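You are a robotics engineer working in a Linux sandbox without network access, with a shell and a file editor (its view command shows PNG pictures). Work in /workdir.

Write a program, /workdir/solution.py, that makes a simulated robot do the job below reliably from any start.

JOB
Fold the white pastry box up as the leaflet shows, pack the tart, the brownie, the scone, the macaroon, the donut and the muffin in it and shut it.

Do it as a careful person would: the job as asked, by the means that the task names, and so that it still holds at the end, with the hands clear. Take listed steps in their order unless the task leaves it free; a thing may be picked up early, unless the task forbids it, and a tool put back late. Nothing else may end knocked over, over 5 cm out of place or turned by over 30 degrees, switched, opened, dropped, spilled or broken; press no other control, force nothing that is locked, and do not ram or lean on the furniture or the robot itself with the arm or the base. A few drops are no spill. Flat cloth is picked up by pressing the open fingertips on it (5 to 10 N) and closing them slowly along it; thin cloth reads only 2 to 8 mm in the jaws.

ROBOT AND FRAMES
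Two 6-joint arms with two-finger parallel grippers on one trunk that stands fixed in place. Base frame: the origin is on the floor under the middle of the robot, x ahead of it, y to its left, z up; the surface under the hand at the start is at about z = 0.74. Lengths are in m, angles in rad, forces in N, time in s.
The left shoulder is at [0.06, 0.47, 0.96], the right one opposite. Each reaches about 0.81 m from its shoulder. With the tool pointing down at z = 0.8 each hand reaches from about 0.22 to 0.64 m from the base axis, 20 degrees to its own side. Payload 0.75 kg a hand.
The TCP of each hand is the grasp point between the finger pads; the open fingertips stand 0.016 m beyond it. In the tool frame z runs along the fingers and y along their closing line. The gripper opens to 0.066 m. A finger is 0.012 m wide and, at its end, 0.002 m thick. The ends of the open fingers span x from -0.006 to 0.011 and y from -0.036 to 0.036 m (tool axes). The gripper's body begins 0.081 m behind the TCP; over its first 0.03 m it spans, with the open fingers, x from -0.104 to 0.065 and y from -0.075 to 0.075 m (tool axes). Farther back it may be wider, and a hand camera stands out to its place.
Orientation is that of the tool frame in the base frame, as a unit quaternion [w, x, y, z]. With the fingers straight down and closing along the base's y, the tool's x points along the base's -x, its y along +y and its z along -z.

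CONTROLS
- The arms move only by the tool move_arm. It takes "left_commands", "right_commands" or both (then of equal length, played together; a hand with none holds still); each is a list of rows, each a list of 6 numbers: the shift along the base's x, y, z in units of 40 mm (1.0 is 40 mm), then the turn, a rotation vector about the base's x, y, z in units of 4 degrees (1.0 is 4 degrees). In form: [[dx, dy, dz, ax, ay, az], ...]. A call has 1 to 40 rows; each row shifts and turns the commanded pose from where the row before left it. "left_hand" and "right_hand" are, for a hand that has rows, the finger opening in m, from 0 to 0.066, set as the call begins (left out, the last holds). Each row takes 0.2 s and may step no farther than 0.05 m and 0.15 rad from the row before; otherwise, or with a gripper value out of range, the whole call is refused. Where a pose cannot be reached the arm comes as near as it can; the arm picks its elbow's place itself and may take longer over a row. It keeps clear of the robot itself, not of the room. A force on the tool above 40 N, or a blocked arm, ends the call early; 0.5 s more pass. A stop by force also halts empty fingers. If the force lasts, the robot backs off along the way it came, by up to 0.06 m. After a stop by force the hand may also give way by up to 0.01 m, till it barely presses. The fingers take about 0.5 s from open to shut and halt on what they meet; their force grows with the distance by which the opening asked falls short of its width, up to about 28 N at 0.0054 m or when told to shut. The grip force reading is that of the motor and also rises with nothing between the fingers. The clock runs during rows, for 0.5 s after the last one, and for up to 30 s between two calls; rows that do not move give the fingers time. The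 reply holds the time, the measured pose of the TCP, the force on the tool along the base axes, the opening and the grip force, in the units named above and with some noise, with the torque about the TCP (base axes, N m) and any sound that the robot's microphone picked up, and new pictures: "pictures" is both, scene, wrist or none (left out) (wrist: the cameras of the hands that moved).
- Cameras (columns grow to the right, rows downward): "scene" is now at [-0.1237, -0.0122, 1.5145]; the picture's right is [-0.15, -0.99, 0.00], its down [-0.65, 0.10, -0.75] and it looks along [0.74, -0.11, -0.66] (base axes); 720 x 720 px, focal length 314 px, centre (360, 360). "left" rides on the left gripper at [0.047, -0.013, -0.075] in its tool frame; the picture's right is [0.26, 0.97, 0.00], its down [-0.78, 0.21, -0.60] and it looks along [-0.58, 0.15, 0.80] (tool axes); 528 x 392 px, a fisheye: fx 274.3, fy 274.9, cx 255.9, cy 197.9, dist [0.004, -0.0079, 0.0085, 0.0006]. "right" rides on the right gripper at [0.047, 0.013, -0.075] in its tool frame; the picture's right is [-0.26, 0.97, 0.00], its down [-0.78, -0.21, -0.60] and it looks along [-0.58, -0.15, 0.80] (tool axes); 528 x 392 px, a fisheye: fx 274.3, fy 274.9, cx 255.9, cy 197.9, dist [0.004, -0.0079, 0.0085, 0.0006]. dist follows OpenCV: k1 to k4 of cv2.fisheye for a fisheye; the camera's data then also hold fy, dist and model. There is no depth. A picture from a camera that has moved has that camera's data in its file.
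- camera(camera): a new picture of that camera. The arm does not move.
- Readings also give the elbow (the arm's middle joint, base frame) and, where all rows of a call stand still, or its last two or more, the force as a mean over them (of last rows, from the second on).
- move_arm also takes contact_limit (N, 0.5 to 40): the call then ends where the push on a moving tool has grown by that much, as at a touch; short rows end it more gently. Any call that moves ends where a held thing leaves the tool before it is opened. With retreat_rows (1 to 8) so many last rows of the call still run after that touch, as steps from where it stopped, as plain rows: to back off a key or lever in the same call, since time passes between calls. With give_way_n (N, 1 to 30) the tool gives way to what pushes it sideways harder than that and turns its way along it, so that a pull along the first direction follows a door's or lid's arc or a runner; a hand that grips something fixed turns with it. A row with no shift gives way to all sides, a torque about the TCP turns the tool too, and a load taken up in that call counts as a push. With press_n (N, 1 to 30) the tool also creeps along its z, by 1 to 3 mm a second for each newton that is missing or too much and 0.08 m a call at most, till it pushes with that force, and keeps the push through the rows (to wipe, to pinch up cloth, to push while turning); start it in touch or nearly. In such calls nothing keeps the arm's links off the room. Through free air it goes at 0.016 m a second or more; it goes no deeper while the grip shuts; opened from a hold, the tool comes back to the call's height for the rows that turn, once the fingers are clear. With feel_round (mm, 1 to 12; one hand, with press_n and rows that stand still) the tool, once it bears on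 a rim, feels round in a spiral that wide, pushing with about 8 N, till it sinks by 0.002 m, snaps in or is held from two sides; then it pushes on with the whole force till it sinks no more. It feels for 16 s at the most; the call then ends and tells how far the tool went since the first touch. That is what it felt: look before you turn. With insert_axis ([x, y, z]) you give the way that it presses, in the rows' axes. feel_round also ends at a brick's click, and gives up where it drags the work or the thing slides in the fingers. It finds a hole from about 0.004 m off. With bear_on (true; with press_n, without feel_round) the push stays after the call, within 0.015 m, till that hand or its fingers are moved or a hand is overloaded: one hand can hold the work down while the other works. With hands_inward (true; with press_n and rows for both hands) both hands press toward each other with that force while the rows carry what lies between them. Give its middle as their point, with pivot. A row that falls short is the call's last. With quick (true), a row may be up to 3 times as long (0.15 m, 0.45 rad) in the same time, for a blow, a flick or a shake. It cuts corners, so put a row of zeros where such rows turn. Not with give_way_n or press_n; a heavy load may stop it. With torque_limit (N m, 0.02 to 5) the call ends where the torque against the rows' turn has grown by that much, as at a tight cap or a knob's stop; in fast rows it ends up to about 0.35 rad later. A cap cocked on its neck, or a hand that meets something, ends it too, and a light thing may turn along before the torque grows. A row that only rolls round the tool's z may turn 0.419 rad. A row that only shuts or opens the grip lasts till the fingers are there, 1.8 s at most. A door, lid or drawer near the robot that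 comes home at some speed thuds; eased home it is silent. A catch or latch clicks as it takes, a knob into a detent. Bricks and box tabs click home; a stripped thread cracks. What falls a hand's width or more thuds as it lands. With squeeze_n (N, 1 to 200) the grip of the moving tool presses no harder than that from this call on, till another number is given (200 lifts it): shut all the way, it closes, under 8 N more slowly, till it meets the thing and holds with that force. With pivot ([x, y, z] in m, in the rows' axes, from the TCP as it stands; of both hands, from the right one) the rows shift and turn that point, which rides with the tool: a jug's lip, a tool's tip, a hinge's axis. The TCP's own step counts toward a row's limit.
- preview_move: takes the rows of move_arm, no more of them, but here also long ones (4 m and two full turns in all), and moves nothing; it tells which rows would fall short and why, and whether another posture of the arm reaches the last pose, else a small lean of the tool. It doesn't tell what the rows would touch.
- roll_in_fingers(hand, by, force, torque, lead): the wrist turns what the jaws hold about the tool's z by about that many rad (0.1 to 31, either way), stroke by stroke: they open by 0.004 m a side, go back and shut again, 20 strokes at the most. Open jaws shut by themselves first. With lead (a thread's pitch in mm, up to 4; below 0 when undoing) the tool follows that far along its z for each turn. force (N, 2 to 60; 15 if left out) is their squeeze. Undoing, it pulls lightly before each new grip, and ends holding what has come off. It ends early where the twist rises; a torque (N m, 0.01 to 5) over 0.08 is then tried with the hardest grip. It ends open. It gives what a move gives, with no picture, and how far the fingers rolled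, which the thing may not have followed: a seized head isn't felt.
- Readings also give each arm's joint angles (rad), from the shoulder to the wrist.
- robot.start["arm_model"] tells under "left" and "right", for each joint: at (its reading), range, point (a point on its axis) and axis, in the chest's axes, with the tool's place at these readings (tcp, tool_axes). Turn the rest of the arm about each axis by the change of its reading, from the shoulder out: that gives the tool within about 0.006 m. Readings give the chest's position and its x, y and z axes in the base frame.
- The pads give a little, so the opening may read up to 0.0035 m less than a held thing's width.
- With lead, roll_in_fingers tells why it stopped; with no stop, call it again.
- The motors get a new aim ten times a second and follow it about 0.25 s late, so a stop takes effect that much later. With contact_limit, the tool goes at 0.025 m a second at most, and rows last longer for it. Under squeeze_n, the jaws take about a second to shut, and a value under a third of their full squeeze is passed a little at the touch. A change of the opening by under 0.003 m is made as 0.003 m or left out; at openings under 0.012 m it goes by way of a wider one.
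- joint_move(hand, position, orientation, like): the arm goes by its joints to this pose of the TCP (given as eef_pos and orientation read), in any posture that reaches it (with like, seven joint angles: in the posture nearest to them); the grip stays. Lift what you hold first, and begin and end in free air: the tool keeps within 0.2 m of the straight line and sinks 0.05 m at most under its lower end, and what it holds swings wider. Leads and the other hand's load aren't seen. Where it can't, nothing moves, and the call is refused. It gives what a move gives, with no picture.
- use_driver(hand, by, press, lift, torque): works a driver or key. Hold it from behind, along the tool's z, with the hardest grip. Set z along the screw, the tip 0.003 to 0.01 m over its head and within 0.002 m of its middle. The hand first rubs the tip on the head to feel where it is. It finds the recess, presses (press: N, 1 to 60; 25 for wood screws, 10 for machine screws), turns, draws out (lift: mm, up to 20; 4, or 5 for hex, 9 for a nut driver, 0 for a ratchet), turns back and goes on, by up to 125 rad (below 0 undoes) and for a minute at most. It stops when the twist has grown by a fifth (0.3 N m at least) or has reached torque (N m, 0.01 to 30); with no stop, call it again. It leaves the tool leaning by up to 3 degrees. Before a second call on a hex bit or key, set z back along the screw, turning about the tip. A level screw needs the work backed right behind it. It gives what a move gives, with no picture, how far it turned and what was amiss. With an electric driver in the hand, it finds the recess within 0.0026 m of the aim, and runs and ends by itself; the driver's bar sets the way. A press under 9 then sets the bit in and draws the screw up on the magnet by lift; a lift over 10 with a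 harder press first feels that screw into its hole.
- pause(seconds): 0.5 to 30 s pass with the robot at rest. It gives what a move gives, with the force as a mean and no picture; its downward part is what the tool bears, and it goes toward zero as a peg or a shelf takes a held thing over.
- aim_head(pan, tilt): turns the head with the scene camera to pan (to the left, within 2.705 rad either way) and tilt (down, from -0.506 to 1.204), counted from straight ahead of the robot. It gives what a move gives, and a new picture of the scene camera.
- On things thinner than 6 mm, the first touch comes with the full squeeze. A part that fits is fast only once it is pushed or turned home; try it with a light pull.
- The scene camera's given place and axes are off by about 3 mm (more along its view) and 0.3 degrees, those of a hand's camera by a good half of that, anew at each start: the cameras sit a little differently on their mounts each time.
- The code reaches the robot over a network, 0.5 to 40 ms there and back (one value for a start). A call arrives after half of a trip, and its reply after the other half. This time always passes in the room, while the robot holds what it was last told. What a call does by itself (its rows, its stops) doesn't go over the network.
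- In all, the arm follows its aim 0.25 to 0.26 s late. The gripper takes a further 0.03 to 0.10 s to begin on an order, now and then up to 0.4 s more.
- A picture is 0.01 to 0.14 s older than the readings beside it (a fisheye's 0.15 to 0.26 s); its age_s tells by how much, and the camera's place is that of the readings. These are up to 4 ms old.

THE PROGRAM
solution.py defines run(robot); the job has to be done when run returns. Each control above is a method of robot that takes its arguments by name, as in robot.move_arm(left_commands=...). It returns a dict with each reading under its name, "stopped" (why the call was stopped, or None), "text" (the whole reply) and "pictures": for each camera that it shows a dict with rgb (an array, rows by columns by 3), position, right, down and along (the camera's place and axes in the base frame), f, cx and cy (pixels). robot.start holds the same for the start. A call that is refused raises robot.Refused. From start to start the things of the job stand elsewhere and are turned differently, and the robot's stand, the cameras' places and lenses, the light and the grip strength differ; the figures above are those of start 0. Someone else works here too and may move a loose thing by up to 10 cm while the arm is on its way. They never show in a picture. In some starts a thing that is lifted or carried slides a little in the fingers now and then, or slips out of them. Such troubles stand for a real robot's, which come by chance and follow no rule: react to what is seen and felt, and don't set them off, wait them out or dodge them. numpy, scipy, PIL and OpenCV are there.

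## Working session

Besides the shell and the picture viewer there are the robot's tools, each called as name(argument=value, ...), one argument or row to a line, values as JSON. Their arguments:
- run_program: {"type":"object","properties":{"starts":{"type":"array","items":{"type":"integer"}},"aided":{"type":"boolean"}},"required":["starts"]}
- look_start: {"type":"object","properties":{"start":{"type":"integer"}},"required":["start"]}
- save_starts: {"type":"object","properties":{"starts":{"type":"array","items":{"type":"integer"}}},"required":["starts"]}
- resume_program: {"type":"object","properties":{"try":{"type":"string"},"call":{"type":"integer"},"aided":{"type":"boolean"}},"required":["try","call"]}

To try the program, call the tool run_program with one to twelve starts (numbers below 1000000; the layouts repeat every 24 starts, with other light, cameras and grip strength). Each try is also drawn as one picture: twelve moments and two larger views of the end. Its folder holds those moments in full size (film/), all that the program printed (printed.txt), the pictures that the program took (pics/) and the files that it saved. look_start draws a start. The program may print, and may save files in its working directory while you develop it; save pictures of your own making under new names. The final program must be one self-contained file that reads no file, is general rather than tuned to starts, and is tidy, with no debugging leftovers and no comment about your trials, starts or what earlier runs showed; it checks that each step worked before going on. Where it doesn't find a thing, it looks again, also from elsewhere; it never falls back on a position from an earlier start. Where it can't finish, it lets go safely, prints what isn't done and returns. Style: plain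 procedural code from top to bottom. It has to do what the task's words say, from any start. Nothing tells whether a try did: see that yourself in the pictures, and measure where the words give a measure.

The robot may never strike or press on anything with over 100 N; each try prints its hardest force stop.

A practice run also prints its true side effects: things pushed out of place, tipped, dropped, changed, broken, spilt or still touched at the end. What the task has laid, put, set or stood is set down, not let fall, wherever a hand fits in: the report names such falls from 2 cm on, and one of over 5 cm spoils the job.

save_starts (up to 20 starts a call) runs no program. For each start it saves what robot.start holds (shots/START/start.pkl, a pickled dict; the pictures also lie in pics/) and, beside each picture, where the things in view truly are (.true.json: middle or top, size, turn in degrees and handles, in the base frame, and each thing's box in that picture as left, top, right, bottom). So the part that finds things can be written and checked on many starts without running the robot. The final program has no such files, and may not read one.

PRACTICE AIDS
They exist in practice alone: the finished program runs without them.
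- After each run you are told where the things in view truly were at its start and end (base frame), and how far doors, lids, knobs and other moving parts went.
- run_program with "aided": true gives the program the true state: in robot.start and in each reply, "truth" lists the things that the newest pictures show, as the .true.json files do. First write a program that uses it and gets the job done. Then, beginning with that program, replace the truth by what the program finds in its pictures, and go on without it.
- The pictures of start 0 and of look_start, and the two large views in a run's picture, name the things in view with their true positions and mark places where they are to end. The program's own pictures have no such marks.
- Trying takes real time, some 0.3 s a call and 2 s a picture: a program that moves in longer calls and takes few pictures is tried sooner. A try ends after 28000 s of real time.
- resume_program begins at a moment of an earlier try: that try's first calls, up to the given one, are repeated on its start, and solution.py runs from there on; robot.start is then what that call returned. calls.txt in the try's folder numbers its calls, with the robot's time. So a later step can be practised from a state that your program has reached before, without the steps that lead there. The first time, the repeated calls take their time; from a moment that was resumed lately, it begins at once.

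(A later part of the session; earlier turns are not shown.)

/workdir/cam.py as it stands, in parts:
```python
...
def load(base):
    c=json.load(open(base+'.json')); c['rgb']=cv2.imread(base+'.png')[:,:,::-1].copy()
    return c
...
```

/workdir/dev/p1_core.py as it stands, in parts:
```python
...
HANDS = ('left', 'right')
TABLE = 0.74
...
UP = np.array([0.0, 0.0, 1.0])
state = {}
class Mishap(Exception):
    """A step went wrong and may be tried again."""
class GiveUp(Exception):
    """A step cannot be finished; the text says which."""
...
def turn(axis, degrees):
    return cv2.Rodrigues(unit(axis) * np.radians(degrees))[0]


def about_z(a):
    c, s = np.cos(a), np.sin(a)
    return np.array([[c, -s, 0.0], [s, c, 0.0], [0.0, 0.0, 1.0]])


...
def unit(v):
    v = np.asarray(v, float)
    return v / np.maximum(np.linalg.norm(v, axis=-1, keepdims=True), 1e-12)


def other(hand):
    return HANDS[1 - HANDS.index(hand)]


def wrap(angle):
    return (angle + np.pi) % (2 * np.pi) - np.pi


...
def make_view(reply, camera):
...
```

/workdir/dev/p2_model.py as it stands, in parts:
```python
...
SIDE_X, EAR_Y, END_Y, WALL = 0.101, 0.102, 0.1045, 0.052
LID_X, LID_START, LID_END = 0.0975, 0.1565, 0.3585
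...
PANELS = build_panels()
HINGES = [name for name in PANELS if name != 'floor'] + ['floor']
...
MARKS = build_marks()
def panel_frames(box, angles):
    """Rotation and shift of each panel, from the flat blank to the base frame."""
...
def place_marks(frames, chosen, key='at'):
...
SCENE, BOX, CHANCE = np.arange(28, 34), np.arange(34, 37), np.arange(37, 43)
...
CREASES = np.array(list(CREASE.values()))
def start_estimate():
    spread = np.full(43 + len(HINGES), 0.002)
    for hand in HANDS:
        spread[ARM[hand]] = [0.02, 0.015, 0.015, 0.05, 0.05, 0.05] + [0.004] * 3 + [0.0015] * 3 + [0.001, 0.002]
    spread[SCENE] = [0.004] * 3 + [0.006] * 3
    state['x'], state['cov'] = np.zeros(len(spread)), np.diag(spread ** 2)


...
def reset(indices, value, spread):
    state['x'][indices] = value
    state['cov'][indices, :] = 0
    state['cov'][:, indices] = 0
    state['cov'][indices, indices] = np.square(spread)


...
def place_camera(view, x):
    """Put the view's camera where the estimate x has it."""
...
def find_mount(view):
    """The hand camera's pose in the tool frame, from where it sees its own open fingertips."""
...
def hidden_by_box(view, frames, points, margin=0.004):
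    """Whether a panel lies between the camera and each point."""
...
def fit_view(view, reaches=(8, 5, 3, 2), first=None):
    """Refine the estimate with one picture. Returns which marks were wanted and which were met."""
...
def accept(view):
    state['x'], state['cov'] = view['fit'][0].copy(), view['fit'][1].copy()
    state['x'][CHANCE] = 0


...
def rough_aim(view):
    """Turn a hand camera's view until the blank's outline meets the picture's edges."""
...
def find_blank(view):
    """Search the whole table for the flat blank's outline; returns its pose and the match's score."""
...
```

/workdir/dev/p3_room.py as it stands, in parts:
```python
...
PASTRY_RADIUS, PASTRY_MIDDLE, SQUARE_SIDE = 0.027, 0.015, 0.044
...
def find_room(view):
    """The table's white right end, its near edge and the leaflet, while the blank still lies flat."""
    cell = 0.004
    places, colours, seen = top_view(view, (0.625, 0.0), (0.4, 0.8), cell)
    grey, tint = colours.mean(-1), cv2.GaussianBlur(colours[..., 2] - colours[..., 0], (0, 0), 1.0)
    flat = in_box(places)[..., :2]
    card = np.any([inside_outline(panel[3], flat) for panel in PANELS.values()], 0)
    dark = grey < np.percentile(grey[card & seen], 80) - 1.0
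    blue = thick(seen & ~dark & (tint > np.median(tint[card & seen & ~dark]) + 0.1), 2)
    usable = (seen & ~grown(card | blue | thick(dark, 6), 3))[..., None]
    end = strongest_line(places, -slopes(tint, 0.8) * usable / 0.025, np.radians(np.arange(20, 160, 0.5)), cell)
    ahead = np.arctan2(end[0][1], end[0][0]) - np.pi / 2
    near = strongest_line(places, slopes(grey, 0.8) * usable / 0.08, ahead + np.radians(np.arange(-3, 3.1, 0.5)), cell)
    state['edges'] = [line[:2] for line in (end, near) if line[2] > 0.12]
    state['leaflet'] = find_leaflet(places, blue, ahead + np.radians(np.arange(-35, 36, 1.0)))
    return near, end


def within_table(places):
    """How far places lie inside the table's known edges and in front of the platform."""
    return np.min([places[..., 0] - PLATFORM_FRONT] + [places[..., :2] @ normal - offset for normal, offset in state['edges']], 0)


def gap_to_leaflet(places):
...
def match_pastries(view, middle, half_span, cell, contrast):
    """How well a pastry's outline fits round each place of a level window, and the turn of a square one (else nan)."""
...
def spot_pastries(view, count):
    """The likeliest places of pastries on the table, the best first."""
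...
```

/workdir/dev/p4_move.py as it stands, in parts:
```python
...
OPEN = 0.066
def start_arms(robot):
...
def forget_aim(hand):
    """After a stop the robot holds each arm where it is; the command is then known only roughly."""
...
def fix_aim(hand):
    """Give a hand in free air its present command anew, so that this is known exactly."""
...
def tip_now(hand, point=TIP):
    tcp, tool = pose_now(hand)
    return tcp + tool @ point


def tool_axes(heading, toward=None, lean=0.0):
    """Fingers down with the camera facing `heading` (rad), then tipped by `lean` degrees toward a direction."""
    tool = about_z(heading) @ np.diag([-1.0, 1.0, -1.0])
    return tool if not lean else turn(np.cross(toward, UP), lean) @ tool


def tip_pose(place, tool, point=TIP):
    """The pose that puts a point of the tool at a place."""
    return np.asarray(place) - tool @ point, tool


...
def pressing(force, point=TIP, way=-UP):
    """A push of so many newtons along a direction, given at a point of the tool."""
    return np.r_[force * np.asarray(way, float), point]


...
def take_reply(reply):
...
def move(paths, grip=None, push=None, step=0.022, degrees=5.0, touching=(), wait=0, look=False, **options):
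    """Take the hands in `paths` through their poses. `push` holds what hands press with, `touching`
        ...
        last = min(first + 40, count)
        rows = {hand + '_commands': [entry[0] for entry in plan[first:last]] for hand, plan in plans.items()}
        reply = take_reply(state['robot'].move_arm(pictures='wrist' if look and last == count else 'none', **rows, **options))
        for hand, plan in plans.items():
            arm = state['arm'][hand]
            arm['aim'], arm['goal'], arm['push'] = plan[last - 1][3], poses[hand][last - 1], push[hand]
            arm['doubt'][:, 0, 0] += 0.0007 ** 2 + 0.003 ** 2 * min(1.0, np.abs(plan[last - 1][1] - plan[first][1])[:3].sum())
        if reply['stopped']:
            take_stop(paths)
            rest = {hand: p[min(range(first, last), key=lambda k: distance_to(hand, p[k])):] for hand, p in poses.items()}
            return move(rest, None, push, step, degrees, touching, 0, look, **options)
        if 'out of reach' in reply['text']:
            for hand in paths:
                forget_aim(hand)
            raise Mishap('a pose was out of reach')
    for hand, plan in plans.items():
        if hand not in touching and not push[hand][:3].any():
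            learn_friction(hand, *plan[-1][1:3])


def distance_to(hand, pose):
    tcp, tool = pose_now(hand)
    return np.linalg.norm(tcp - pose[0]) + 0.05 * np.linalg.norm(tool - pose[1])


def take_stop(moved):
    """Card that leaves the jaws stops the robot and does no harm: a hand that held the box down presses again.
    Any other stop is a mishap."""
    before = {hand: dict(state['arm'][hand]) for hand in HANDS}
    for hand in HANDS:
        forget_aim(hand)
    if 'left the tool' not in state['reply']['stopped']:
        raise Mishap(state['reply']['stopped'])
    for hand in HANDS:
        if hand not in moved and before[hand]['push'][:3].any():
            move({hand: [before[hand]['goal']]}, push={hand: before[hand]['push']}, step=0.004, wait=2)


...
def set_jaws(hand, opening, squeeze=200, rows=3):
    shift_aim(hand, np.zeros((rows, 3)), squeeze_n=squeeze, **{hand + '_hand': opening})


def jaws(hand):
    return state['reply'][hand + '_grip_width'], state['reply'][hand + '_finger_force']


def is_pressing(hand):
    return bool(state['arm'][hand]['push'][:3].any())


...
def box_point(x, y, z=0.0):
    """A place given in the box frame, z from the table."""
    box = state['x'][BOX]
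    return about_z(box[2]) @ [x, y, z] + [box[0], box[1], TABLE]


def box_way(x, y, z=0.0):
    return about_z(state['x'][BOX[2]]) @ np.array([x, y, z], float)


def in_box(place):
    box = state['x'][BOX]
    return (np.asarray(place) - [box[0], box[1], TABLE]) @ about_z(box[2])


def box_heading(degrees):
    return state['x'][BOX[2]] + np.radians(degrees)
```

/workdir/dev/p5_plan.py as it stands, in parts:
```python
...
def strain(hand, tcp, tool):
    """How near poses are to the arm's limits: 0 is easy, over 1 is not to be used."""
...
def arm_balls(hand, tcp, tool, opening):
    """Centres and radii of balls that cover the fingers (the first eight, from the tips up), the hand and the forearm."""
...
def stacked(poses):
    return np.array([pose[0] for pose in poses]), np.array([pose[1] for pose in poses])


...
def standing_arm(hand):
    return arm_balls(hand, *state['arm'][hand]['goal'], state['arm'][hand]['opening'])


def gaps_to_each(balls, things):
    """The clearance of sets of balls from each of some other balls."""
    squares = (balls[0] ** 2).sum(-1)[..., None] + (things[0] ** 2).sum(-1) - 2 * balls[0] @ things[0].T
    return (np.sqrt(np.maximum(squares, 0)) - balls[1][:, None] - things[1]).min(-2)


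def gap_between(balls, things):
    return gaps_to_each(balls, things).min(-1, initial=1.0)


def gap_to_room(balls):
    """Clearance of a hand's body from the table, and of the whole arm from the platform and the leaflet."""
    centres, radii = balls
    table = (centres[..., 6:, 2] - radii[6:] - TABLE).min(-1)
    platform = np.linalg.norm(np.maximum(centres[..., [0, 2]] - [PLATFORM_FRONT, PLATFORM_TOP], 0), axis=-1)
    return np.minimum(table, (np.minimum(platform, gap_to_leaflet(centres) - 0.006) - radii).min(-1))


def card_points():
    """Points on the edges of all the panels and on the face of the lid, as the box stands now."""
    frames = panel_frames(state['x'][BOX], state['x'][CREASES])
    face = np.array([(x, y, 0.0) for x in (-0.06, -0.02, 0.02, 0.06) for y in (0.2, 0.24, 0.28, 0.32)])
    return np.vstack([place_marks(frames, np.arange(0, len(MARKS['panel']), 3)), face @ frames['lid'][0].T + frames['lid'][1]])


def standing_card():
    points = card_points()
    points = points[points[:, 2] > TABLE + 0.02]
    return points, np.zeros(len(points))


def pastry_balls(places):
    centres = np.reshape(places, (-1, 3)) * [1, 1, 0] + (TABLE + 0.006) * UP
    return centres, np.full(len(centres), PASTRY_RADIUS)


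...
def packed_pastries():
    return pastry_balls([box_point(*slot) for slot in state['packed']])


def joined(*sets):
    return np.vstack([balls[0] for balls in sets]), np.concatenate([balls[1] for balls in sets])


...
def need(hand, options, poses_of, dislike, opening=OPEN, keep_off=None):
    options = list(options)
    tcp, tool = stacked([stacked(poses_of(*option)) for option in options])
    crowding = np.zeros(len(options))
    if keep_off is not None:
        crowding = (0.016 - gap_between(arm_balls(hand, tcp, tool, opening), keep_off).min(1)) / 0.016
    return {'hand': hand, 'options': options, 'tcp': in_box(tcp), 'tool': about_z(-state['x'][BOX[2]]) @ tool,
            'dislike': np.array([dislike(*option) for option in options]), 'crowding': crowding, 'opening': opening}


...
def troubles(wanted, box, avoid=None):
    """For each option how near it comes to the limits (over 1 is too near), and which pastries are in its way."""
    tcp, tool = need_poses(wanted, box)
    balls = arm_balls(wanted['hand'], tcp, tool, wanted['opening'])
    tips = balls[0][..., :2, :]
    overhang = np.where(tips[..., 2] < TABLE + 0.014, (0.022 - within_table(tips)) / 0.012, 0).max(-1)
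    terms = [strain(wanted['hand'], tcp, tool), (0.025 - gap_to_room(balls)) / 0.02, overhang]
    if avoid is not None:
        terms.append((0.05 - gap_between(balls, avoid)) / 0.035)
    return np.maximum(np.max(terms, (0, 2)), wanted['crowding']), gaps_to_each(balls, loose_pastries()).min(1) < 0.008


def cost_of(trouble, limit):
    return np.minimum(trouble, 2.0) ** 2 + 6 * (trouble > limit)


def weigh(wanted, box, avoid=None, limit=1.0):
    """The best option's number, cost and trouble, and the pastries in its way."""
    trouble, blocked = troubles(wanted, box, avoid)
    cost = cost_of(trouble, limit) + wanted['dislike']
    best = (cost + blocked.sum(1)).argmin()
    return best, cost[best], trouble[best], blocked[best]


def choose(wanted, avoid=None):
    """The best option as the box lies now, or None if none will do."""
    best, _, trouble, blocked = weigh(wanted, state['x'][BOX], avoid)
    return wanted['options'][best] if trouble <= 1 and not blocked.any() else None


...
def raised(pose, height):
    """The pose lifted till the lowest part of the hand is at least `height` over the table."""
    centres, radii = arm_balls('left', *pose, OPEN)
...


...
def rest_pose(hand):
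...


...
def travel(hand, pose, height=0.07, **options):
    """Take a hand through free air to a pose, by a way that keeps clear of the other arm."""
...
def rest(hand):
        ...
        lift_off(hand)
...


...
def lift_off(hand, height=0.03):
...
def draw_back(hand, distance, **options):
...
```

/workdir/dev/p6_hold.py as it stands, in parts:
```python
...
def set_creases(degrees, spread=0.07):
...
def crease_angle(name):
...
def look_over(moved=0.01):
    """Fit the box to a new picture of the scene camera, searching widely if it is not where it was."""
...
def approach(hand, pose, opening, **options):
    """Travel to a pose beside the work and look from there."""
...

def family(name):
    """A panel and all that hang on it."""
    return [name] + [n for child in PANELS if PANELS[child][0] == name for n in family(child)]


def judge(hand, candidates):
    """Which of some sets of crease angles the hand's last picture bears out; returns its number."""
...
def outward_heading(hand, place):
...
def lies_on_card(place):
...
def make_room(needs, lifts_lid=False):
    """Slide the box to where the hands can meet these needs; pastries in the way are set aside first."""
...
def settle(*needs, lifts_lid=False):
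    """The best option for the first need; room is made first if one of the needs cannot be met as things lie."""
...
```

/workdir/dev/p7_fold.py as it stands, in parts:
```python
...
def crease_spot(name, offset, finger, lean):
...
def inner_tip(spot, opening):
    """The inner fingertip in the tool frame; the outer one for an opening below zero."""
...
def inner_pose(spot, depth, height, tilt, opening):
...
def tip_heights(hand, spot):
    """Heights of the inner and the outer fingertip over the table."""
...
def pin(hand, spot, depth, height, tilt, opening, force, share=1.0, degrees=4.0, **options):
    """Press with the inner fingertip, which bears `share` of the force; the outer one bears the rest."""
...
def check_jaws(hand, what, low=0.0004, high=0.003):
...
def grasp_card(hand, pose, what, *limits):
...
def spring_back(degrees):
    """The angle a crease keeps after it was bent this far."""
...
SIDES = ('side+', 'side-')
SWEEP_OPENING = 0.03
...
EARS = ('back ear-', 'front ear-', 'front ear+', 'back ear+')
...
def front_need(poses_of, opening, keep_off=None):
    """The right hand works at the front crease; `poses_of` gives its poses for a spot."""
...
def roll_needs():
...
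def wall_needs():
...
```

```bash
cd /workdir; cat > dev/p8_lid.py <<'E'
# ---------------------------------------------------------------- the lid's wings and flap
# The right hand holds the box by its front wall and tips it up, so that the left one can get round the lid.

WINGS = ('wing-', 'wing+')
PITCHED = {'floor': 25, 'back': -7}
FLATTEN = ((0.051, 5, 0.06), (0.053, 11, 0.054), (0.055, 17, 0.049), (0.057, 22, 0.044), (0.058, 25, 0.038), (0.058, 23, 0.031),
           (0.058, 19, 0.025), (0.057, 15, 0.021))


def grasp_pose(frame, point, way, flip):
    """The jaws hold a panel by its faces; `point` is the TCP and `way` the fingers' direction on the flat blank."""
    rotation, shift = frame
    along, across = rotation @ unit([*way, 0]), flip * rotation[:, 2]
    return rotation @ np.array(point) + shift, np.column_stack([np.cross(across, along), across, along])


def front_grasp(offset, flip, lean, pitch=0, height=0.036):
    way = np.sin(np.radians(lean)), np.cos(np.radians(lean))
    return grasp_pose(frames_with({'floor': pitch, 'front': 90})['front'], (offset, -END_Y - height, 0.0023), way, flip)


def grasp_need():
    return need('right', product((0.0, -0.03, -0.06), (1, -1), range(-40, 41, 10)),
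                lambda *option: [front_grasp(*option, pitch) for pitch in (0, PITCHED['floor'])],
                lambda offset, flip, lean: (offset / 0.15) ** 2 + (lean / 60) ** 2, 0.01)


def pitch_box(pitch):
    """The right hand tips the box about its front crease."""
    (tcp, tool), pivot, axis, start = state['grasp']
    if pitch != start:
        turns = [turn(axis, angle) for angle in np.linspace(start, pitch, 11)[1:]]
        state['grasp'] = ((tcp, tool), pivot, axis, pitch)
        set_creases(PITCHED if pitch else dict.fromkeys(PITCHED, 0), 0.05 if pitch else 0.002)
        move({'right': [(pivot + swing @ (tcp - pivot), swing @ tool) for swing in turns]}, touching=('right',), wait=1)


def take_box(wanted, pitch):
    """Hold the box by its front wall at this pitch; returns the best option for what the left hand wants to do."""
    if not state['arm']['right']['holds'] or choose(wanted) is None:
        let_go()
        option = settle(grasp_need(), wanted, lifts_lid=True)
        rest('left')
        approach('right', front_grasp(*option, 0, 0.085), 0.03)
        grasp_card('right', front_grasp(*option), 'the front wall', 0.003, 0.009)
        state['arm']['right']['holds'] = 'box'
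        state['grasp'] = (front_grasp(*option), box_point(0, -END_Y), box_way(1, 0), 0)
    pitch_box(pitch)
    check_jaws('right', 'the front wall', 0.003, 0.009)
    look_over()
    return wanted['options'][weigh(wanted, state['x'][BOX])[0]]


def rim_grasp(name, flip, slant, angle, back=0.0, creases=()):
    """The jaws hold a wing by its far end, or the flap by its middle, with the fingers pointing along the lid."""
    side = PANELS[name][2][0]
    point = np.array([side * (LID_X + 0.031), 0.342, 0.0] if side else [0.0, 0.402, 0.0])
    way = -np.array([np.sin(np.radians(slant)), np.cos(np.radians(slant)), 0.0])
    return grasp_pose(frames_with({**dict(creases), name: angle})[name], point - back * way, way[:2], flip)


def rim_need(name):
    return need('left', product((1, -1), (0, -10, 10, -20) if name == 'flap' else (0,)),
                lambda *option: [rim_grasp(name, *option, angle, 0.0, PITCHED) for angle in (0, 45, 90, 130)],
                lambda flip, slant: (slant / 30) ** 2, 0.01)


def fold_rim(name):
    """Take a wing or the flap by its faces and turn it up, well past the square."""
    option, most = take_box(rim_need(name), PITCHED['floor']), 135 if name == 'flap' else 125
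    start, clear = np.clip(crease_angle(name), 0, 75), 0.045 if name == 'flap' else 0.07
    approach('left', rim_grasp(name, *option, start, clear), 0.05, height=0.2)
    grasp_card('left', rim_grasp(name, *option, start), 'the rim of the lid')
    move({'left': [rim_grasp(name, *option, angle) for angle in np.arange(most, start, -6)[::-1]]}, degrees=8.2, touching=('left',), wait=1)
    held = jaws('left')[0] > 0.0004
    move({'left': [rim_grasp(name, *option, angle) for angle in np.linspace(most, 72, 10)[1:]]}, degrees=8.2, touching=('left',))
    set_jaws('left', 0.025)
    move({'left': [rim_grasp(name, *option, 72, clear + 0.02)]}, look=not held)
    set_creases({name: spring_back(most) + 2})
    if not held and judge('left', [{name: angle} for angle in (65, 40, 20, 0)]) != 0:
        raise Mishap('the rim of the lid slipped out of the jaws')


def flatten_need(name):
    return need('left', product((0.0, 0.02, -0.02), (1, -1), (0, 10, -10, 20, -20)),
                lambda *option: [inner_pose(crease_spot(name, *option), depth, 0.0, tilt, opening) for depth, tilt, opening in FLATTEN[::2]],
                lambda offset, finger, lean: (offset / 0.1) ** 2 + (lean / 30) ** 2, 0.04)


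def flatten_wing(name):
    """Pin the lid with one fingertip and hold a wing flat on it with the other, so that it stays in past the square."""
    option = take_box(flatten_need(name), 0)
    approach('left', inner_pose(crease_spot(name, *option), 0.028, 0.06, 3, OPEN), OPEN)
    spot = crease_spot(name, *option)
    move({'left': [inner_pose(spot, 0.028, 0.015, 3, OPEN), inner_pose(spot, 0.05, 0.008, 3, OPEN)]}, step=0.01)
    pin('left', spot, 0.05, 0.0, 3, OPEN, 20, wait=1)
    for depth, tilt, opening in FLATTEN:
        pin('left', spot, depth, 0.0, tilt, opening, 20, grip={'left': opening}, wait=1)
    pin('left', spot, depth, 0.0, tilt, opening, 20, wait=35)
    flat = tip_heights('left', spot)[1] < 0.011
    for depth, tilt, opening in FLATTEN[-3::-3]:
        pin('left', spot, depth - 0.006, 0.0, tilt, opening, 6, grip={'left': opening}, wait=1)
    move({'left': [inner_pose(spot, 0.044, 0.07, 0, OPEN)]}, grip={'left': OPEN}, look=True)
    if judge('left', [{name: angle} for angle in (97, 65)]) != 0 or not flat:
        raise Mishap('the wing does not stay in')


# ---------------------------------------------------------------- raising and shutting the lid
# The lid's ways are lists of angles of the back wall and of the lid.

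RAISE_WAY = [(back, 0) for back in range(25, 91, 5)] + [(90, lid) for lid in range(5, 31, 5)]
SHUT_WAY = RAISE_WAY[:14] + [(90, lid) for lid in range(8, 74, 5)]
TUCK_PATH = ((0.027, 0.13, -25, 0.046), (0.027, 0.108, -25, 0.046), (0.051, 0.099, -25, 0.046), (0.051, 0.079, -25, 0.046),
             (0.051, 0.079, -12, 0.056), (0.051, 0.078, 0, OPEN), (0.051, 0.052, 0, OPEN))


def push_pose(heading, y, back, lid):
    """The shut fingertips bear on the outside of the lid, at this y of the flat blank."""
    rotation, shift = frames_with({'floor': 0, 'back': back, 'lid': lid})['lid']
    tool = tool_axes(box_heading(heading), about_z(box_heading(heading))[:, 0], np.interp(back + lid, (45, 110, 180), (65, 50, 25)))
    return tip_pose(rotation @ [0, y, -0.002] + shift, tool)


def push_need(y, way):
    return need('left', product(range(-105, -29, 15), [y]), lambda *option: [push_pose(*option, *step) for step in way[::3]],
                lambda heading, _: ((heading + 90) / 70) ** 2, 0.0)


def behind_lid(option, distance):
    tcp, tool = push_pose(*option, *RAISE_WAY[0])
    return tcp + box_way(0, distance), tool


def raise_back():
    """The right hand tips the box till the left one gets under the lid, which then stands the back wall up."""
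    option, flat = take_box(push_need(0.31, RAISE_WAY), 0), crease_angle('back') < 25
    travel('left', behind_lid(option, 0.11), 0.09, grip={'left': 0.0})
    pitch_box(PITCHED['floor'] if flat else 0)
    move({'left': [behind_lid(option, 0.0)]})
    pitch_box(0)
    move({'left': [push_pose(*option, *step) for step in RAISE_WAY]}, touching=('left',), wait=45)
    move({'left': [push_pose(*option, *step) for step in RAISE_WAY[::-1]] + [behind_lid(option, 0.11)]}, touching=('left',), step=0.012, look=True)
    if judge('left', [{'back': back, 'lid': lid} for back, lid in ((48, 10), (0, 45), (0, 0))]) != 0:
        raise Mishap('the back wall does not rise')


def backstop_pose(end, heading, lean, gap):
    """The open fingertips stand outside the front wall (end -1) or the back wall (end 1)."""
    heading = box_heading(heading - 90 * end)
    return tip_pose(box_point(0, end * (END_Y + 0.004 + gap), 0.034 + 0.005 * end), tool_axes(heading, about_z(heading)[:, 0], lean))


def backstop_need(end):
    return need('left' if end > 0 else 'right', product((0, 10, -10), (50, 45, 55) if end < 0 else (40, 30, 50)),
                lambda *option: [backstop_pose(end, *option, gap) for gap in (0.0, 0.03)],
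                lambda heading, lean: (heading / 20) ** 2 + ((lean - 45 + 5 * end) / 40) ** 2, 0.04)


def tuck_poses(spot):
    return [inner_pose(spot, *step) for step in TUCK_PATH]


def shut_needs():
    return push_need(0.27, SHUT_WAY), backstop_need(-1), front_need(tuck_poses, 0.046), backstop_need(1)


def shut_lid():
    """The left hand lowers the lid; the right one takes it over, bends the flap in and presses it home.
    Each time the other hand keeps the box from sliding. The flap's spring then holds the lid shut."""
    needs = shut_needs()
    settle(*needs, lifts_lid=True)
    push, front, tuck, back = (choose(wanted) for wanted in needs)
    approach('right', raised(backstop_pose(-1, *front, 0.03), 0.07), 0.04)
    move({'right': [backstop_pose(-1, *front, gap) for gap in (0.02, 0.0)]}, step=0.01)
    travel('left', behind_lid(push, 0.11), 0.09, grip={'left': 0.0})
    move({'left': [push_pose(*push, *step) for step in SHUT_WAY]}, touching=('left',), step=0.012, wait=20)
    set_creases({'back': 90, 'lid': SHUT_WAY[-1][1]}, 0.03)
    move({'right': [backstop_pose(-1, *front, 0.05)]})
    approach('right', inner_pose(crease_spot('front', *tuck), -0.02, 0.15, -25, 0.046), 0.046, height=0.1)
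    spot = crease_spot('front', *tuck)
    poses = tuck_poses(spot)
    move({'right': poses[:2]}, step=0.01, touching=('right',))
    lift_off('left', 0.04)
    move({'left': [raised(backstop_pose(1, *back, 0.025), 0.11), backstop_pose(1, *back, 0.025)]}, grip={'left': 0.04})
    move({'left': [backstop_pose(1, *back, 0.0)]}, step=0.006, touching=('left',))
    for pose, step in zip(poses[2:-1], TUCK_PATH[2:]):
        move({'right': [pose]}, grip={'right': step[3]}, step=0.004, degrees=3, touching=('right',), wait=1)
    move({'right': poses[-1:]}, push={'right': pressing(6, inner_tip(spot, OPEN))}, step=0.003, wait=60)
    move({'right': [inner_pose(spot, 0.051, 0.075, 0, OPEN)]}, step=0.002, touching=('right',))
    move({'left': [backstop_pose(1, *back, 0.04), raised(backstop_pose(1, *back, 0.04), 0.1)]}, step=0.012)
    move({'right': [inner_pose(spot, -0.03, 0.15, -25, OPEN)]}, wait=15, look=True)
    judge('right', [{'back': 87, 'lid': lid, 'flap': flap} for lid, flap in ((92, 90), (82, 90), (68, 72))])
    if crease_angle('back') + crease_angle('lid') < 174:
        raise Mishap('the lid springs open')


def lid_needs():
    needs = [rim_need(name) for name in WINGS + ('flap',)] + [flatten_need(name) for name in WINGS]
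    return needs + [grasp_need(), push_need(0.31, RAISE_WAY)]


E
cat > dev/p9_pack.py <<'E'
# ---------------------------------------------------------------- finding the pastries

PASTRY_COUNT = 6
SLOTS = [(x, y) for y in (0.068, 0.006, -0.056) for x in (-0.042, 0.042)]


def view_pose(hand, place, swing, lean, height):
    """The hand's camera looks at a place on the table from this height."""
    heading = outward_heading(hand, place) + np.radians(swing)
    way = about_z(heading)[:, 0]
    camera = np.r_[place[:2], TABLE] + height * (UP - way * np.tan(np.radians(26 + lean)))
    return tip_pose(camera, tool_axes(heading, way, lean), state['mount'][hand][0])


def view_need(hand, place, swing, lean, height):
    return need(hand, product((swing, 0.6 * swing, 0.2 * swing), range(lean, lean + 41, 10)),
                lambda *option: [view_pose(hand, place, *option, height)],
                lambda turned, leaning: abs(turned - swing) / 40 + (leaning - lean) / 40, OPEN, standing_card())


def view_from(hands, place, swing, lean, height):
    """A picture of a place by the hand that gets there best, or None."""
    needs = [view_need(hand, place, swing, lean, height) for hand in hands]
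    wanted = min(needs, key=lambda entry: weigh(entry, state['x'][BOX])[1])
    hand, option = wanted['hand'], choose(wanted)
    if option is None:
        return None
    rest(other(hand))
    travel(hand, view_pose(hand, place, *option, height), 0.09, grip={hand: OPEN}, look=True)
    return make_view(state['reply'], hand)


def is_near(place, places, distance):
    return any(np.linalg.norm(np.subtract(place[:2], there[:2])) < distance for there in places)


def places_of(pastries):
    return [pastry['at'] for pastry in pastries]


def see_pastries(view, middles, span=0.032):
    """The pastries that a hand's picture shows round these places, the clearest first."""
    place_camera(view, state['x'])
    matches, found = [], []
    for middle in middles:
        places, score, turned = match_pastries(view, middle, (span, span), 0.001, 0.02)
        best = np.unravel_index(score.argmax(), score.shape)
        matches.append({'at': places[best].copy(), 'turn': turned[best], 'score': score[best]})
    for match in sorted(matches, key=lambda entry: -entry['score']):
        if match['score'] > 0.6 and not is_near(match['at'], places_of(found), 0.038):
            found.append(match)
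    return found


def is_in_box(place):
    return np.abs(in_box(place)[:2]).max() < SIDE_X


def inspect(place, offsets):
    """Have a hand look round a place; pastries that were not known yet join the loose ones."""
    view = view_from(HANDS, place, 0, 0, 0.17 + max(offsets) / 2)
    for pastry in [] if view is None else see_pastries(view, [place + [x, y, 0] for x, y in product(offsets, offsets)]):
        known = places_of(state['loose']) + [box_point(*slot) for slot in state['packed']]
        if not is_near(pastry['at'], known, 0.04) and within_table(pastry['at']) > 0 and gap_to_leaflet(pastry['at']) > 0.02:
            state['loose'].append(pastry)


def missing_pastries():
    return PASTRY_COUNT - len(state['packed']) - len(state['loose'])


def find_pastries():
    """Look from above for the pastries that are not packed; a hand looks closer at doubtful places."""
    for hand in HANDS:
        rest(hand)
    known, state['loose'] = state['loose'], []
    spotted = spot_pastries(look_over(), missing_pastries() + 3)
    spotted = [entry for entry in spotted if not is_near(entry['at'], [box_point(*slot) for slot in state['packed']], 0.06)]
    for entry in spotted:
        if missing_pastries() and entry['score'] > (0.45 if is_near(entry['at'], places_of(known), 0.015) else 0.68):
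            state['loose'].append(entry)
    for place in places_of(known + spotted):
        if missing_pastries() > 0 and not is_near(place, places_of(state['loose']), 0.04) and not is_near(place, state['empty'], 0.02):
            inspect(place, (0.0,))
            if not is_near(place, places_of(state['loose']), 0.04):
                state['empty'].append(place)


def search_table():
    """Go over the table with the hands' cameras till a pastry turns up."""
    for x, y in product((0.3, 0.46, 0.62), (-0.05, -0.21, -0.37, 0.11, 0.27)):
        place = np.array([x, y, TABLE])
        if not state['loose'] and within_table(place) > -0.05 and not is_in_box(place):
            inspect(place, (-0.055, 0.0, 0.055))


def count_packed():
    """Look into the box. A pastry that lies where the wings or the flap come down counts as loose."""
    view = view_from(HANDS, box_point(0, 0), 0, -15, 0.22)
    if view is not None:
        found = see_pastries(view, [box_point(x, y) for x, y in product((-0.055, 0.0, 0.055), repeat=2)])
        state['loose'], state['packed'] = [pastry for pastry in state['loose'] if not is_in_box(pastry['at'])], []
        for pastry in found:
            note_place(pastry)


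def note_place(pastry):
    x, y, _ = in_box(pastry['at'])
    if abs(x) < 0.062 and -0.067 < y < 0.085:
        state['packed'].append((x, y))
    else:
        state['loose'].append(pastry)


# ---------------------------------------------------------------- carrying the pastries
# A grip is a place, a heading and a lean of the hand. The lean is kept while carrying, so the pastry stays level.

GRIP = np.array([0.003, 0.0, 0.0])
GRIP_HEIGHT, CARD_TOP, SOFT_SQUEEZE = 0.02, 0.0027, 3
LEANS = (0, 10, 20, 30, 40, 50)
TOO_HARD = 6


def pastry_pose(place, heading, lean, height=GRIP_HEIGHT):
    return tip_pose([place[0], place[1], TABLE + height], tool_axes(heading, about_z(heading)[:, 0], lean), GRIP)


def hover_pose(*grip):
    tcp, tool = pastry_pose(*grip)
    return tcp - 0.075 * tool[:, 2], tool


def grip_need(hand, grips, dislike, opening=OPEN):
    return need(hand, grips, lambda *grip: [pastry_pose(*grip), pastry_pose(*grip, 0.09)], dislike, opening,
                joined(standing_card(), packed_pastries()))


def best_grip(wanted):
    trouble, blocked = troubles(wanted, state['x'][BOX])
    cost = cost_of(trouble, 1.1) + wanted['dislike'] + TOO_HARD * blocked.any(1)
    return cost.min(), wanted['options'][cost.argmin()]


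def swing_of(hand, place, heading):
    return wrap(heading - outward_heading(hand, place))


def pick_need(hand, pastry, lean):
    headings = outward_heading(hand, pastry['at']) + np.radians(np.arange(-90, 91, 15))
    if np.isfinite(pastry['turn']):
        headings = pastry['turn'] + np.arange(4) * np.pi / 2
    return grip_need(hand, [(pastry['at'], heading, lean) for heading in headings],
                     lambda place, heading, _: 0.3 * swing_of(hand, place, heading) ** 2 + (lean / 70) ** 2)


def slot_need(hand, slot, leans):
    headings = [side + swing for side in (90, -90) for swing in (0, 12, -12, 24, -24)]
    return grip_need(hand, [(box_point(*slot), box_heading(heading), lean) for heading in headings for lean in leans],
                     lambda _, heading, lean: 3 * np.cos(heading - box_heading(0)) ** 2 + ((lean - leans[0]) / 50) ** 2, 0.058)


def spot_need(hand, spots, lean):
    """Ways to set a pastry down on the table; the spots map to how little each is liked."""
    return grip_need(hand, [(spot, outward_heading(hand, spot) + swing, lean) for spot in spots for swing in (0, 0.6, -0.6)],
                     lambda spot, heading, _: spots[spot] + 0.3 * swing_of(hand, spot, heading) ** 2)


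def plan_carry(pastry, target_need):
    """The cost, the hand and the two grips of the best way to take a pastry to where `target_need(hand, lean)` wants it."""
    plans, loose = [(np.inf, None, None, None)], state['loose']
    state['loose'] = [entry for entry in loose if entry is not pastry]
    for hand, lean in product(HANDS, LEANS):
        cost, start = best_grip(pick_need(hand, pastry, lean))
        if cost < TOO_HARD:
            more, end = best_grip(target_need(hand, lean))
            plans.append((cost + more if more < TOO_HARD else np.inf, hand, start, end))
    state['loose'] = loose
    return min(plans, key=lambda plan: plan[0])


def carry_poses(hand, start, end, height):
    """A straight way for a pastry that is held `height` over its foot: low, but over the others and over the walls."""
    card, poses, lifts = standing_card(), [], []
    first, last = np.array(start[0][:2]), np.array(end[0][:2])
    for share in np.linspace(0, 1, int(np.linalg.norm(last - first) / 0.02) + 2):
        place = first + share * (last - first)
        swing = (1 - share) * swing_of(hand, *start[:2]) + share * swing_of(hand, *end[:2])
        poses.append(pastry_pose(place, outward_heading(hand, place) + swing, start[2], height))
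        below = card[0][np.linalg.norm(card[0][:, :2] - place, axis=1) < 0.038, 2] - TABLE
        options = max(0.042, below.max(initial=0) + 0.014) + np.arange(0, 0.1, 0.012)
        gaps = gap_between(arm_balls(hand, *stacked([(poses[-1][0] + lift * UP, poses[-1][1]) for lift in options]), OPEN), card)
        lifts.append(options[np.minimum(gaps, 0.006).argmax()])
    return [(tcp + max(lifts[max(k - 1, 0):k + 2]) * UP, tool) for k, (tcp, tool) in enumerate(poses)]


def base_height(place):
    return CARD_TOP if lies_on_card(np.r_[place[:2], TABLE + PASTRY_MIDDLE]) else 0.0


def set_down(hand, grip, height):
    """Lower the held pastry onto its place, let go and look at it."""
    tcp, tool = pastry_pose(*grip, height + base_height(grip[0]) + 0.0005)
    move({hand: [(tcp + 0.012 * UP, tool)]}, step=0.012)
    move({hand: [(tcp, tool)]}, step=0.004, wait=1, touching=(hand,))
    check_jaws(hand, 'the pastry', 0.03, 0.062)
    state['arm'][hand]['holds'] = None
    set_jaws(hand, min(jaws(hand)[0] + 0.01, OPEN))
    move({hand: [(tcp + 0.035 * UP, tool)]}, step=0.008)
    move({hand: [hover_pose(*grip)]}, grip={hand: OPEN}, wait=1, look=True)
    return see_pastries(make_view(state['reply'], hand), [grip[0]])


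def carry_pastry(pastry, target_need):
    """Look at a pastry, take it gently and set it down where it is wanted. Returns it as it is seen there."""
    for number in range(3):
        cost, hand, start, end = plan_carry(pastry, target_need)
        if not np.isfinite(cost):
            raise Mishap('no hand can carry the pastry')
        if number and distance_to(hand, hover_pose(*start)) < 0.03:
            break
        rest(other(hand))
        travel(hand, hover_pose(*start), grip={hand: OPEN}, squeeze_n=200, wait=1, look=True)
        seen = see_pastries(make_view(state['reply'], hand), [pastry['at']])
        if not seen:
            state['loose'] = [entry for entry in state['loose'] if entry is not pastry]
            raise Mishap('the pastry is not where it was')
        pastry.update(seen[0])
    else:
        raise Mishap('the pastry does not keep still in the pictures')
    tcp, tool = pastry_pose(*start, GRIP_HEIGHT + base_height(start[0]))
    move({hand: [(tcp - 0.045 * tool[:, 2], tool)]}, step=0.012)
    move({hand: [(tcp, tool)]}, step=0.007, wait=1)
    set_jaws(hand, 0.0, SOFT_SQUEEZE, 8)
    check_jaws(hand, 'the pastry', 0.03, 0.062)
    height = tip_now(hand, GRIP)[2] - TABLE - base_height(start[0])
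    state['loose'] = [entry for entry in state['loose'] if entry is not pastry]
    state['arm'][hand]['holds'] = 'pastry'
    try:
        move({hand: carry_poses(hand, start, end, height)}, step=0.02, degrees=6)
        check_jaws(hand, 'the pastry', 0.03, 0.062)
        seen = set_down(hand, end, height)
    except Mishap:
        if state['arm'][hand]['holds'] and jaws(hand)[0] > 0.03 and jaws(hand)[1] > 1:
            here = (tip_now(hand, GRIP), end[1], end[2])
            move({hand: carry_poses(hand, here, start, height)}, step=0.012)
            set_down(hand, start, height)
        raise
    if not seen:
        raise Mishap('the pastry is not where it was set down')
    return seen[0]


def free_spots(pastry, home, zone):
    """Places on the table with room for a pastry; the nearer to `home` and the clearer of the zone, the better liked."""
    spots = np.array([(x, y, TABLE) for x in np.arange(0.26, 0.57, 0.03) for y in np.arange(-0.42, 0.2, 0.03)])
    others = np.array([entry['at'] for entry in state['loose'] if entry is not pastry] + [(9.0, 9.0, 0.0)])
    gaps = [np.linalg.norm(spots[:, None, :2] - things[:, :2], axis=-1).min(1) for things in (others, card_points(), zone)]
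    free = (gaps[0] > 0.078) & (gaps[1] > 0.05) & (within_table(spots) > 0.05) & (gap_to_leaflet(spots) > 0.08)
    free &= np.linalg.norm(spots[:, :2] - pastry['at'][:2], axis=1) > 0.04
    dislike = 3 * np.linalg.norm(spots[:, :2] - home, axis=1) + 2.5 * (gaps[2] < 0.055)
    return {tuple(spot[:2]): cost for spot, cost in zip(spots[free], dislike[free]) if not lies_on_card(spot + PASTRY_MIDDLE * UP)}


def set_aside(pastries, zone, home=(0.38, -0.26)):
    """Take one of these pastries out of the zone, to a free place near `home`."""
    for pastry in sorted(pastries, key=lambda entry: np.linalg.norm(entry['at'][:2] - home)):
        spots = free_spots(pastry, home, zone)
        if spots and np.isfinite(plan_carry(pastry, lambda hand, lean: spot_need(hand, spots, lean))[0]):
            placed = carry_pastry(pastry, lambda hand, lean: spot_need(hand, spots, lean))
            return state['loose'].append(placed)
    raise Mishap('a pastry cannot be moved out of the way')


def free_slot():
    """The first slot that is still free, or else the roomiest place in the box."""
    places = np.array(SLOTS + list(product(np.linspace(-0.05, 0.05, 11), np.linspace(-0.058, 0.072, 14))))
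    taken = np.array(state['packed'] + [in_box(entry['at'])[:2] for entry in state['loose']] + [(9.0, 9.0)])
    return tuple(places[np.minimum(np.linalg.norm(places[:, None] - taken, axis=-1).min(1), 0.054).argmax()])


def pack_one():
    """Pack the next pastry. One that no hand can take straight to the box is first brought nearer."""
    if not state['loose']:
        count_packed()
        find_pastries()
        search_table()
    if len(state['packed']) >= PASTRY_COUNT:
        return
    if not state['loose']:
        raise Mishap('a pastry cannot be found')
    slot, order = free_slot(), sorted(state['loose'], key=lambda entry: np.linalg.norm(in_box(entry['at'])))
    for pastry in order:
        if np.isfinite(plan_carry(pastry, lambda hand, lean: slot_need(hand, slot, [lean]))[0]):
            try:
                return note_place(carry_pastry(pastry, lambda hand, lean: slot_need(hand, slot, [lean])))
            except Mishap:
                let_go()
                count_packed()
                find_pastries()
                raise
    set_aside(order, card_points(), (0.34, -0.04))


def pack_needs():
    return [slot_need('right', slot, LEANS[:4]) for slot in SLOTS[:2] + SLOTS[-2:]] + list(shut_needs())


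# ---------------------------------------------------------------- the job

CHECK_VIEWS = {'left': ((0.08, -10, -10, 0.26), (-0.05, -45, 15, 0.2), (0.0, 35, -10, 0.2), (0.12, 20, 5, 0.2)),
               'right': ((-0.08, 20, 15, 0.24), (-0.1, -20, 25, 0.19), (-0.12, 45, 25, 0.18))}


def survey():
    """Find the blank and the table's edges; then each hand looks at the blank to learn where it truly is."""
    for hand in HANDS:
        fix_aim(hand)
    move({hand: [rest_pose(hand)] for hand in HANDS}, step=0.04)
    for pan, tilt in ((0.1, 0.55), (0.3, 0.7), (-0.1, 0.7)):
        view = make_view(take_reply(dict(state['reply'], **state['robot'].aim_head(pan=pan, tilt=tilt))), 'scene')
        reset(BOX, find_blank(view)[0], [0.02, 0.02, 0.05])
        count, share = fit_view(view, (4, 3, 2, 2))
        if count > 80 and share > 0.55:
            break
    else:
        raise Mishap('the blank is not in sight')
    accept(view)
    find_room(view)
    for hand in HANDS:
        learnt = 0
        for y, swing, lean, height in CHECK_VIEWS[hand]:
            view = view_from([hand], box_point(0, y), swing, lean, height)
            if view is not None:
                look_over(0.0005)
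                if fit_view(view, (12, 8, 5, 3, 2), None if learnt else rough_aim(view))[1] > 0.45:
                    accept(view)
                    learnt += 1
        if learnt < 2:
            raise Mishap(f'the {hand} hand cannot make out the blank')


def let_go():
    """Both hands leave what they hold or bear on, and rise clear of it."""
    for hand in HANDS:
        arm = state['arm'][hand]
        for _ in range(3):
            try:
                holds, arm['holds'] = arm['holds'], None
                if holds == 'box':
                    pitch_box(0)
                if arm['opening'] < 0.02:
                    set_jaws(hand, min(jaws(hand)[0] + 0.024, OPEN))
                if is_pressing(hand):
                    lift_off(hand)
                points = card_points()
                if gap_between(standing_arm(hand), (points, np.zeros(len(points)))) < 0.025:
                    draw_back(hand, 0.05, touching=(hand,))
                if not np.allclose(raised(arm['goal'], 0.06)[0], arm['goal'][0]):
                    move({hand: [raised(arm['goal'], 0.07)]})
                break
            except Mishap as mishap:
                print(f'while letting go: {mishap}')


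def attempt(what, step, *arguments):
    for number in range(4):
        try:
            if number:
                let_go()
                look_over()
            return step(*arguments)
        except (Mishap, state['robot'].Refused) as mishap:
            print(f'{what}: {mishap}')
    raise GiveUp(what)


def do_job():
    attempt('finding the box', survey)
    attempt('making room for the walls', lambda: make_room(wall_needs(), True))
    for name in SIDES:
        attempt('lifting the side walls', lift_side, name)
    for name in SIDES:
        attempt('folding up the side walls', fold_side, name)
    for name in EARS:
        attempt('folding in the ears', fold_ear, name)
    for name in EARS[::-3]:
        attempt('pressing in the back ears', squeeze_ear, name)
    attempt('creasing the front wall', tip_front)
    attempt('making room for the front wall', lambda: make_room([front_need(raise_poses, SWEEP_OPENING), *roll_needs()]))
    attempt('raising the front wall', raise_front)
    attempt('rolling the front wall', roll_front)
    attempt('making room for the lid', lambda: make_room(lid_needs(), True))
    for name in WINGS + ('flap',):
        attempt('folding up the wings and the flap', fold_rim, name)
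    for name in WINGS:
        attempt('pressing in the wings', flatten_wing, name)
    attempt('raising the back wall', raise_back)
    attempt('making room for packing', lambda: make_room(pack_needs(), True))
    for _ in range(3 * PASTRY_COUNT):
        if len(state['packed']) < PASTRY_COUNT:
            attempt('packing the pastries', pack_one)
    if len(state['packed']) < PASTRY_COUNT:
        raise GiveUp('packing the pastries')
    attempt('shutting the lid', shut_lid)


def run(robot):
    start_estimate()
    start_arms(robot)
    state.update({'mount': {hand: find_mount(make_view(robot.start, hand)) for hand in HANDS},
                  'edges': [], 'leaflet': None, 'loose': [], 'packed': [], 'empty': []})
    try:
        do_job()
        print('The box is folded, packed and shut.')
    except GiveUp as step:
        print(f'Not done: {step}, and all that follows it.')
    let_go()
    for hand in HANDS:
        try:
            rest(hand)
        except (Mishap, robot.Refused) as mishap:
            print(f'The {hand} hand stays where it is: {mishap}')
E
python - <<'P'
import re
def sub(f,a,b):
    s=open(f).read(); assert s.count(a)==1,(f,a,s.count(a)); open(f,'w').write(s.replace(a,b))
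f='/workdir/dev/p5_plan.py'
sub(f,'''    squares = (balls[0] ** 2).sum(-1)[..., None] + (things[0] ** 2).sum(-1) - 2 * balls[0] @ things[0].T
''','''    squares = (balls[0] ** 2).sum(-1)[..., None] + (things[0] ** 2).sum(-1)[..., None, :] - 2 * balls[0] @ np.swapaxes(things[0], -1, -2)
''')
sub(f,'''def card_points():
    """Points on the edges of all the panels and on the face of the lid, as the box stands now."""
    frames = panel_frames(state['x'][BOX], state['x'][CREASES])
''','''def frames_with(degrees):
    """The panels' frames, with some creases at other angles than they have now."""
    angles = state['x'][CREASES].copy()
    for name, angle in degrees.items():
        angles[HINGES.index(name)] = np.radians(angle)
    return panel_frames(state['x'][BOX], angles)


def family(name):
    """A panel and all that hang on it."""
    return [name] + [n for child in PANELS if PANELS[child][0] == name for n in family(child)]


def card_points(part='floor', degrees=()):
    """Points on the edges of a panel and of all that hang on it, and on the face of the lid."""
    frames, edges = frames_with(dict(degrees)), np.flatnonzero(np.isin(MARKS['panel'], family(part)))[::3]
''')
sub(f,"place_marks(frames, np.arange(0, len(MARKS['panel']), 3)), face","place_marks(frames, edges), face")
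sub(f,'''def pastry_balls(places):''','''def lid_balls(creases):
    """Points on the lid for each of some sets of crease angles."""
    points = np.array([card_points('lid', degrees) for degrees in creases])
    return points, np.zeros(points.shape[1])


def pastry_balls(places):''')
sub(f,'''    crowding = np.zeros(len(options))
    if keep_off is not None:
        crowding = (0.016 - gap_between(arm_balls(hand, tcp, tool, opening), keep_off).min(1)) / 0.016
    return {'hand': hand, 'options': options, 'tcp': in_box(tcp), 'tool': about_z(-state['x'][BOX[2]]) @ tool,
            'dislike': np.array([dislike(*option) for option in options]), 'crowding': crowding, 'opening': opening}
''','''    centres, radii = arm_balls(hand, tcp, tool, opening)
    keep_off = keep_off or pastry_balls([])
    return {'hand': hand, 'options': options, 'tcp': in_box(tcp), 'tool': about_z(-state['x'][BOX[2]]) @ tool, 'opening': opening,
            'dislike': np.array([dislike(*option) for option in options]), 'keep off': (in_box(keep_off[0]), keep_off[1]),
            'crowding': (0.016 - gap_between((centres[..., :-5, :], radii[:-5]), keep_off).min(1)) / 0.016}
''')
sub(f,'''    terms = [strain(wanted['hand'], tcp, tool), (0.025 - gap_to_room(balls)) / 0.02, overhang]
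''','''    forearm = (balls[0][..., -5:, :] - [box[0], box[1], TABLE]) @ about_z(box[2]), balls[1][-5:]
    terms = [strain(wanted['hand'], tcp, tool), (0.025 - gap_to_room(balls)) / 0.02, overhang,
             (0.025 - gap_between(forearm, wanted['keep off'])) / 0.025]
''')
sub(f,"TABLE + 0.014, (0.022","TABLE + 0.013, (0.022")
f='/workdir/dev/p6_hold.py'
sub(f,'''def family(name):
    """A panel and all that hang on it."""
    return [name] + [n for child in PANELS if PANELS[child][0] == name for n in family(child)]


''','')
sub(f,"    frames = panel_frames(state['x'][BOX], state['x'][CREASES])\n    return hidden_by_box({'pos': place - 0.1 * UP}, frames, place[None], 0.0)[0]","    return hidden_by_box({'pos': place - 0.1 * UP}, frames_with({}), place[None], 0.0)[0]")
f='/workdir/dev/p4_move.py'
sub(f,'''            take_stop(paths)
''','''            take_stop(paths)
''')
sub(f,'''            for hand in paths:
                forget_aim(hand)
            raise Mishap('a pose was out of reach')
''','''            touching = HANDS
            for hand in paths:
                state['arm'][hand]['exact'] = False
                if distance_to(hand, state['arm'][hand]['goal']) > 0.025:
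                    forget_aim(hand)
                    raise Mishap('a pose was out of reach')
''')
sub(f,"    if 'left the tool' not in state['reply']['stopped']:","    if 'left the tool' not in state['reply']['stopped'] or any(before[hand]['holds'] == 'pastry' for hand in HANDS):")
f='/workdir/dev/p3_room.py'
sub(f,"    return near, end\n","")
P
grep -n "near, end\|find_room" t_room.py | head; cat mk.sh
```

```text
11:    start_estimate(); state['x'][BOX]=TP[s]; v=make_view(r,'scene'); a,b=find_room(v); f=state['leaflet']
#!/bin/bash
cd /workdir/dev; cat "$@" > /workdir/solution.py
```

```bash
cd /workdir; cat t_room.py | head -20; cat > t_plan.py <<'E'
exec(open('/workdir/ld.py').read())
import time
TP=pickle.load(open('true_pose.pkl','rb'))
def find_pastries(): pass
def let_go(): pass
def drag_box(t):
    if np.abs(t-state['x'][BOX]).max()>1e-6: out.append('drag(%.0f,%.0f,%.0f)'%(t[0]*1000,t[1]*1000,np.degrees(t[2])))
    state['x'][BOX]=t
def carry_pastry(p,tn):
    c,h,s,e=plan_carry(p,tn); state['loose']=[q for q in state['loose'] if q is not p]
    out.append('%s%s%d(%.0f,%.0f)c%.1f'%(p['name'][:2],h[0].upper(),s[2],e[0][0]*100,e[0][1]*100,c) if not is_in_box(np.r_[e[0][:2],0]) else '%s%s%d:c%.1f'%(p['name'][:2],h[0].upper(),s[2],c))
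    return dict(p,at=np.r_[e[0][:2],0.755],turn=p['turn']+e[1]-s[1])
def count_packed(): pass
def stage(name,needs,lifts):
    t=time.time(); out.append('\n   '+name)
    try: make_room(needs(),lifts)
    except Mishap as m: out.append('MISHAP '+str(m))
    tr=[weigh(n,state['x'][BOX])[2] for n in needs()]
    out.append('worst %.2f #%d %.0fs'%(max(tr),np.argmax(tr),time.time()-t))
for s in map(int,sys.argv[1:]):
    r=pickle.load(open(f'shots/{s}/start.pkl','rb'))
    class R: start=r
    start_estimate(); start_arms(R); state.update({'edges': [], 'leaflet': None, 'loose': [], 'packed': [], 'empty': []})
    state['x'][BOX]=TP[s%24]; find_room(make_view(r,'scene'))
    T=json.load(open(glob.glob(f'shots/{s}/pics/*scene*.true.json')[0]))['things']
    state['loose']=[{'at':np.r_[t['centre'][:2],0.755],'name':t['name'],'turn':np.radians(t['yaw']) if t['name']=='brownie' else np.nan} for t in T if t['name'] in ('tart','brownie','scone','macaroon','donut','muffin')]
    out=['%d: (%.0f,%.0f,%.0f) n=%d'%(s,TP[s%24][0]*1000,TP[s%24][1]*1000,np.degrees(TP[s%24][2]),len(state['loose']))]
    stage('walls',wall_needs,True)
    set_creases(dict.fromkeys(SIDES+EARS,90)); set_creases({'front':13})
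    stage('front',lambda:[front_need(raise_poses, SWEEP_OPENING), *roll_needs()],False)
    set_creases({'front':90,'top':88,'inner':92})
    stage('lid',lid_needs,True)
    set_creases({'wing-':97,'wing+':97,'flap':72,'back':48,'lid':10})
    stage('pack',pack_needs,True); t=time.time()
    for k in range(14):
        if state['loose']:
            try: pack_one()
            except Mishap as m: out.append('MISHAP '+str(m)); break
    out.append('%.0fs'%(time.time()-t))
    print(' '.join(out),flush=True)
E
OMP_NUM_THREADS=1 timeout 550 python t_plan.py 5 2>&1 | tail -12
```

```text
exec(open('/workdir/ld.py').read())
import time
TP=pickle.load(open('true_pose.pkl','rb'))
def cases():
    for s in (0,2,7,14,16,17,20,23):
        l=[l for l in log(f'075_start{s}') if l[1]=='survey'][0]; yield 'v%d'%s,s,l[2],l[2]['truth']
    for s in sorted(int(x.split('/')[-1]) for x in glob.glob('shots/*')):
        yield str(s),s%24,pickle.load(open(f'shots/{s}/start.pkl','rb')),json.load(open(f'shots/{s}/pics/000_scene.true.json'))['things']
if __name__=='__main__':
  for n,s,r,T in cases():
    start_estimate(); state['x'][BOX]=TP[s]; v=make_view(r,'scene'); a,b=find_room(v); f=state['leaflet']
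    ang=lambda n:np.degrees(np.arctan2(n[1],n[0]))
    print(n,'near %.0f %.3f L%.2f'%(ang(a[0]),a[1],a[2]),'end %.0f %.3f L%.2f'%(ang(b[0]),b[1],b[2]),f and 'leaf %.2f %.2f %.0f w%.2f'%(*f['at'],ang(-f['facing']),2*f['half']),end=' | ' if n[0]!='v' and int(n)%2==0 else '\n')
5: (415,226,-4) n=6 
   walls drag(430,260,-2) worst 0.84 #6 3s 
   front drag(368,120,3) worst 0.65 #1 2s 
   lid drag(393,40,-2) worst 0.56 #6 2s 
   pack drag(405,0,-7) worst 0.89 #0 1s scR20:c1.1 maR30:c1.9 muR0:c0.7 taR10:c1.3 doR0:c0.7 brR0:c0.8 1s
```

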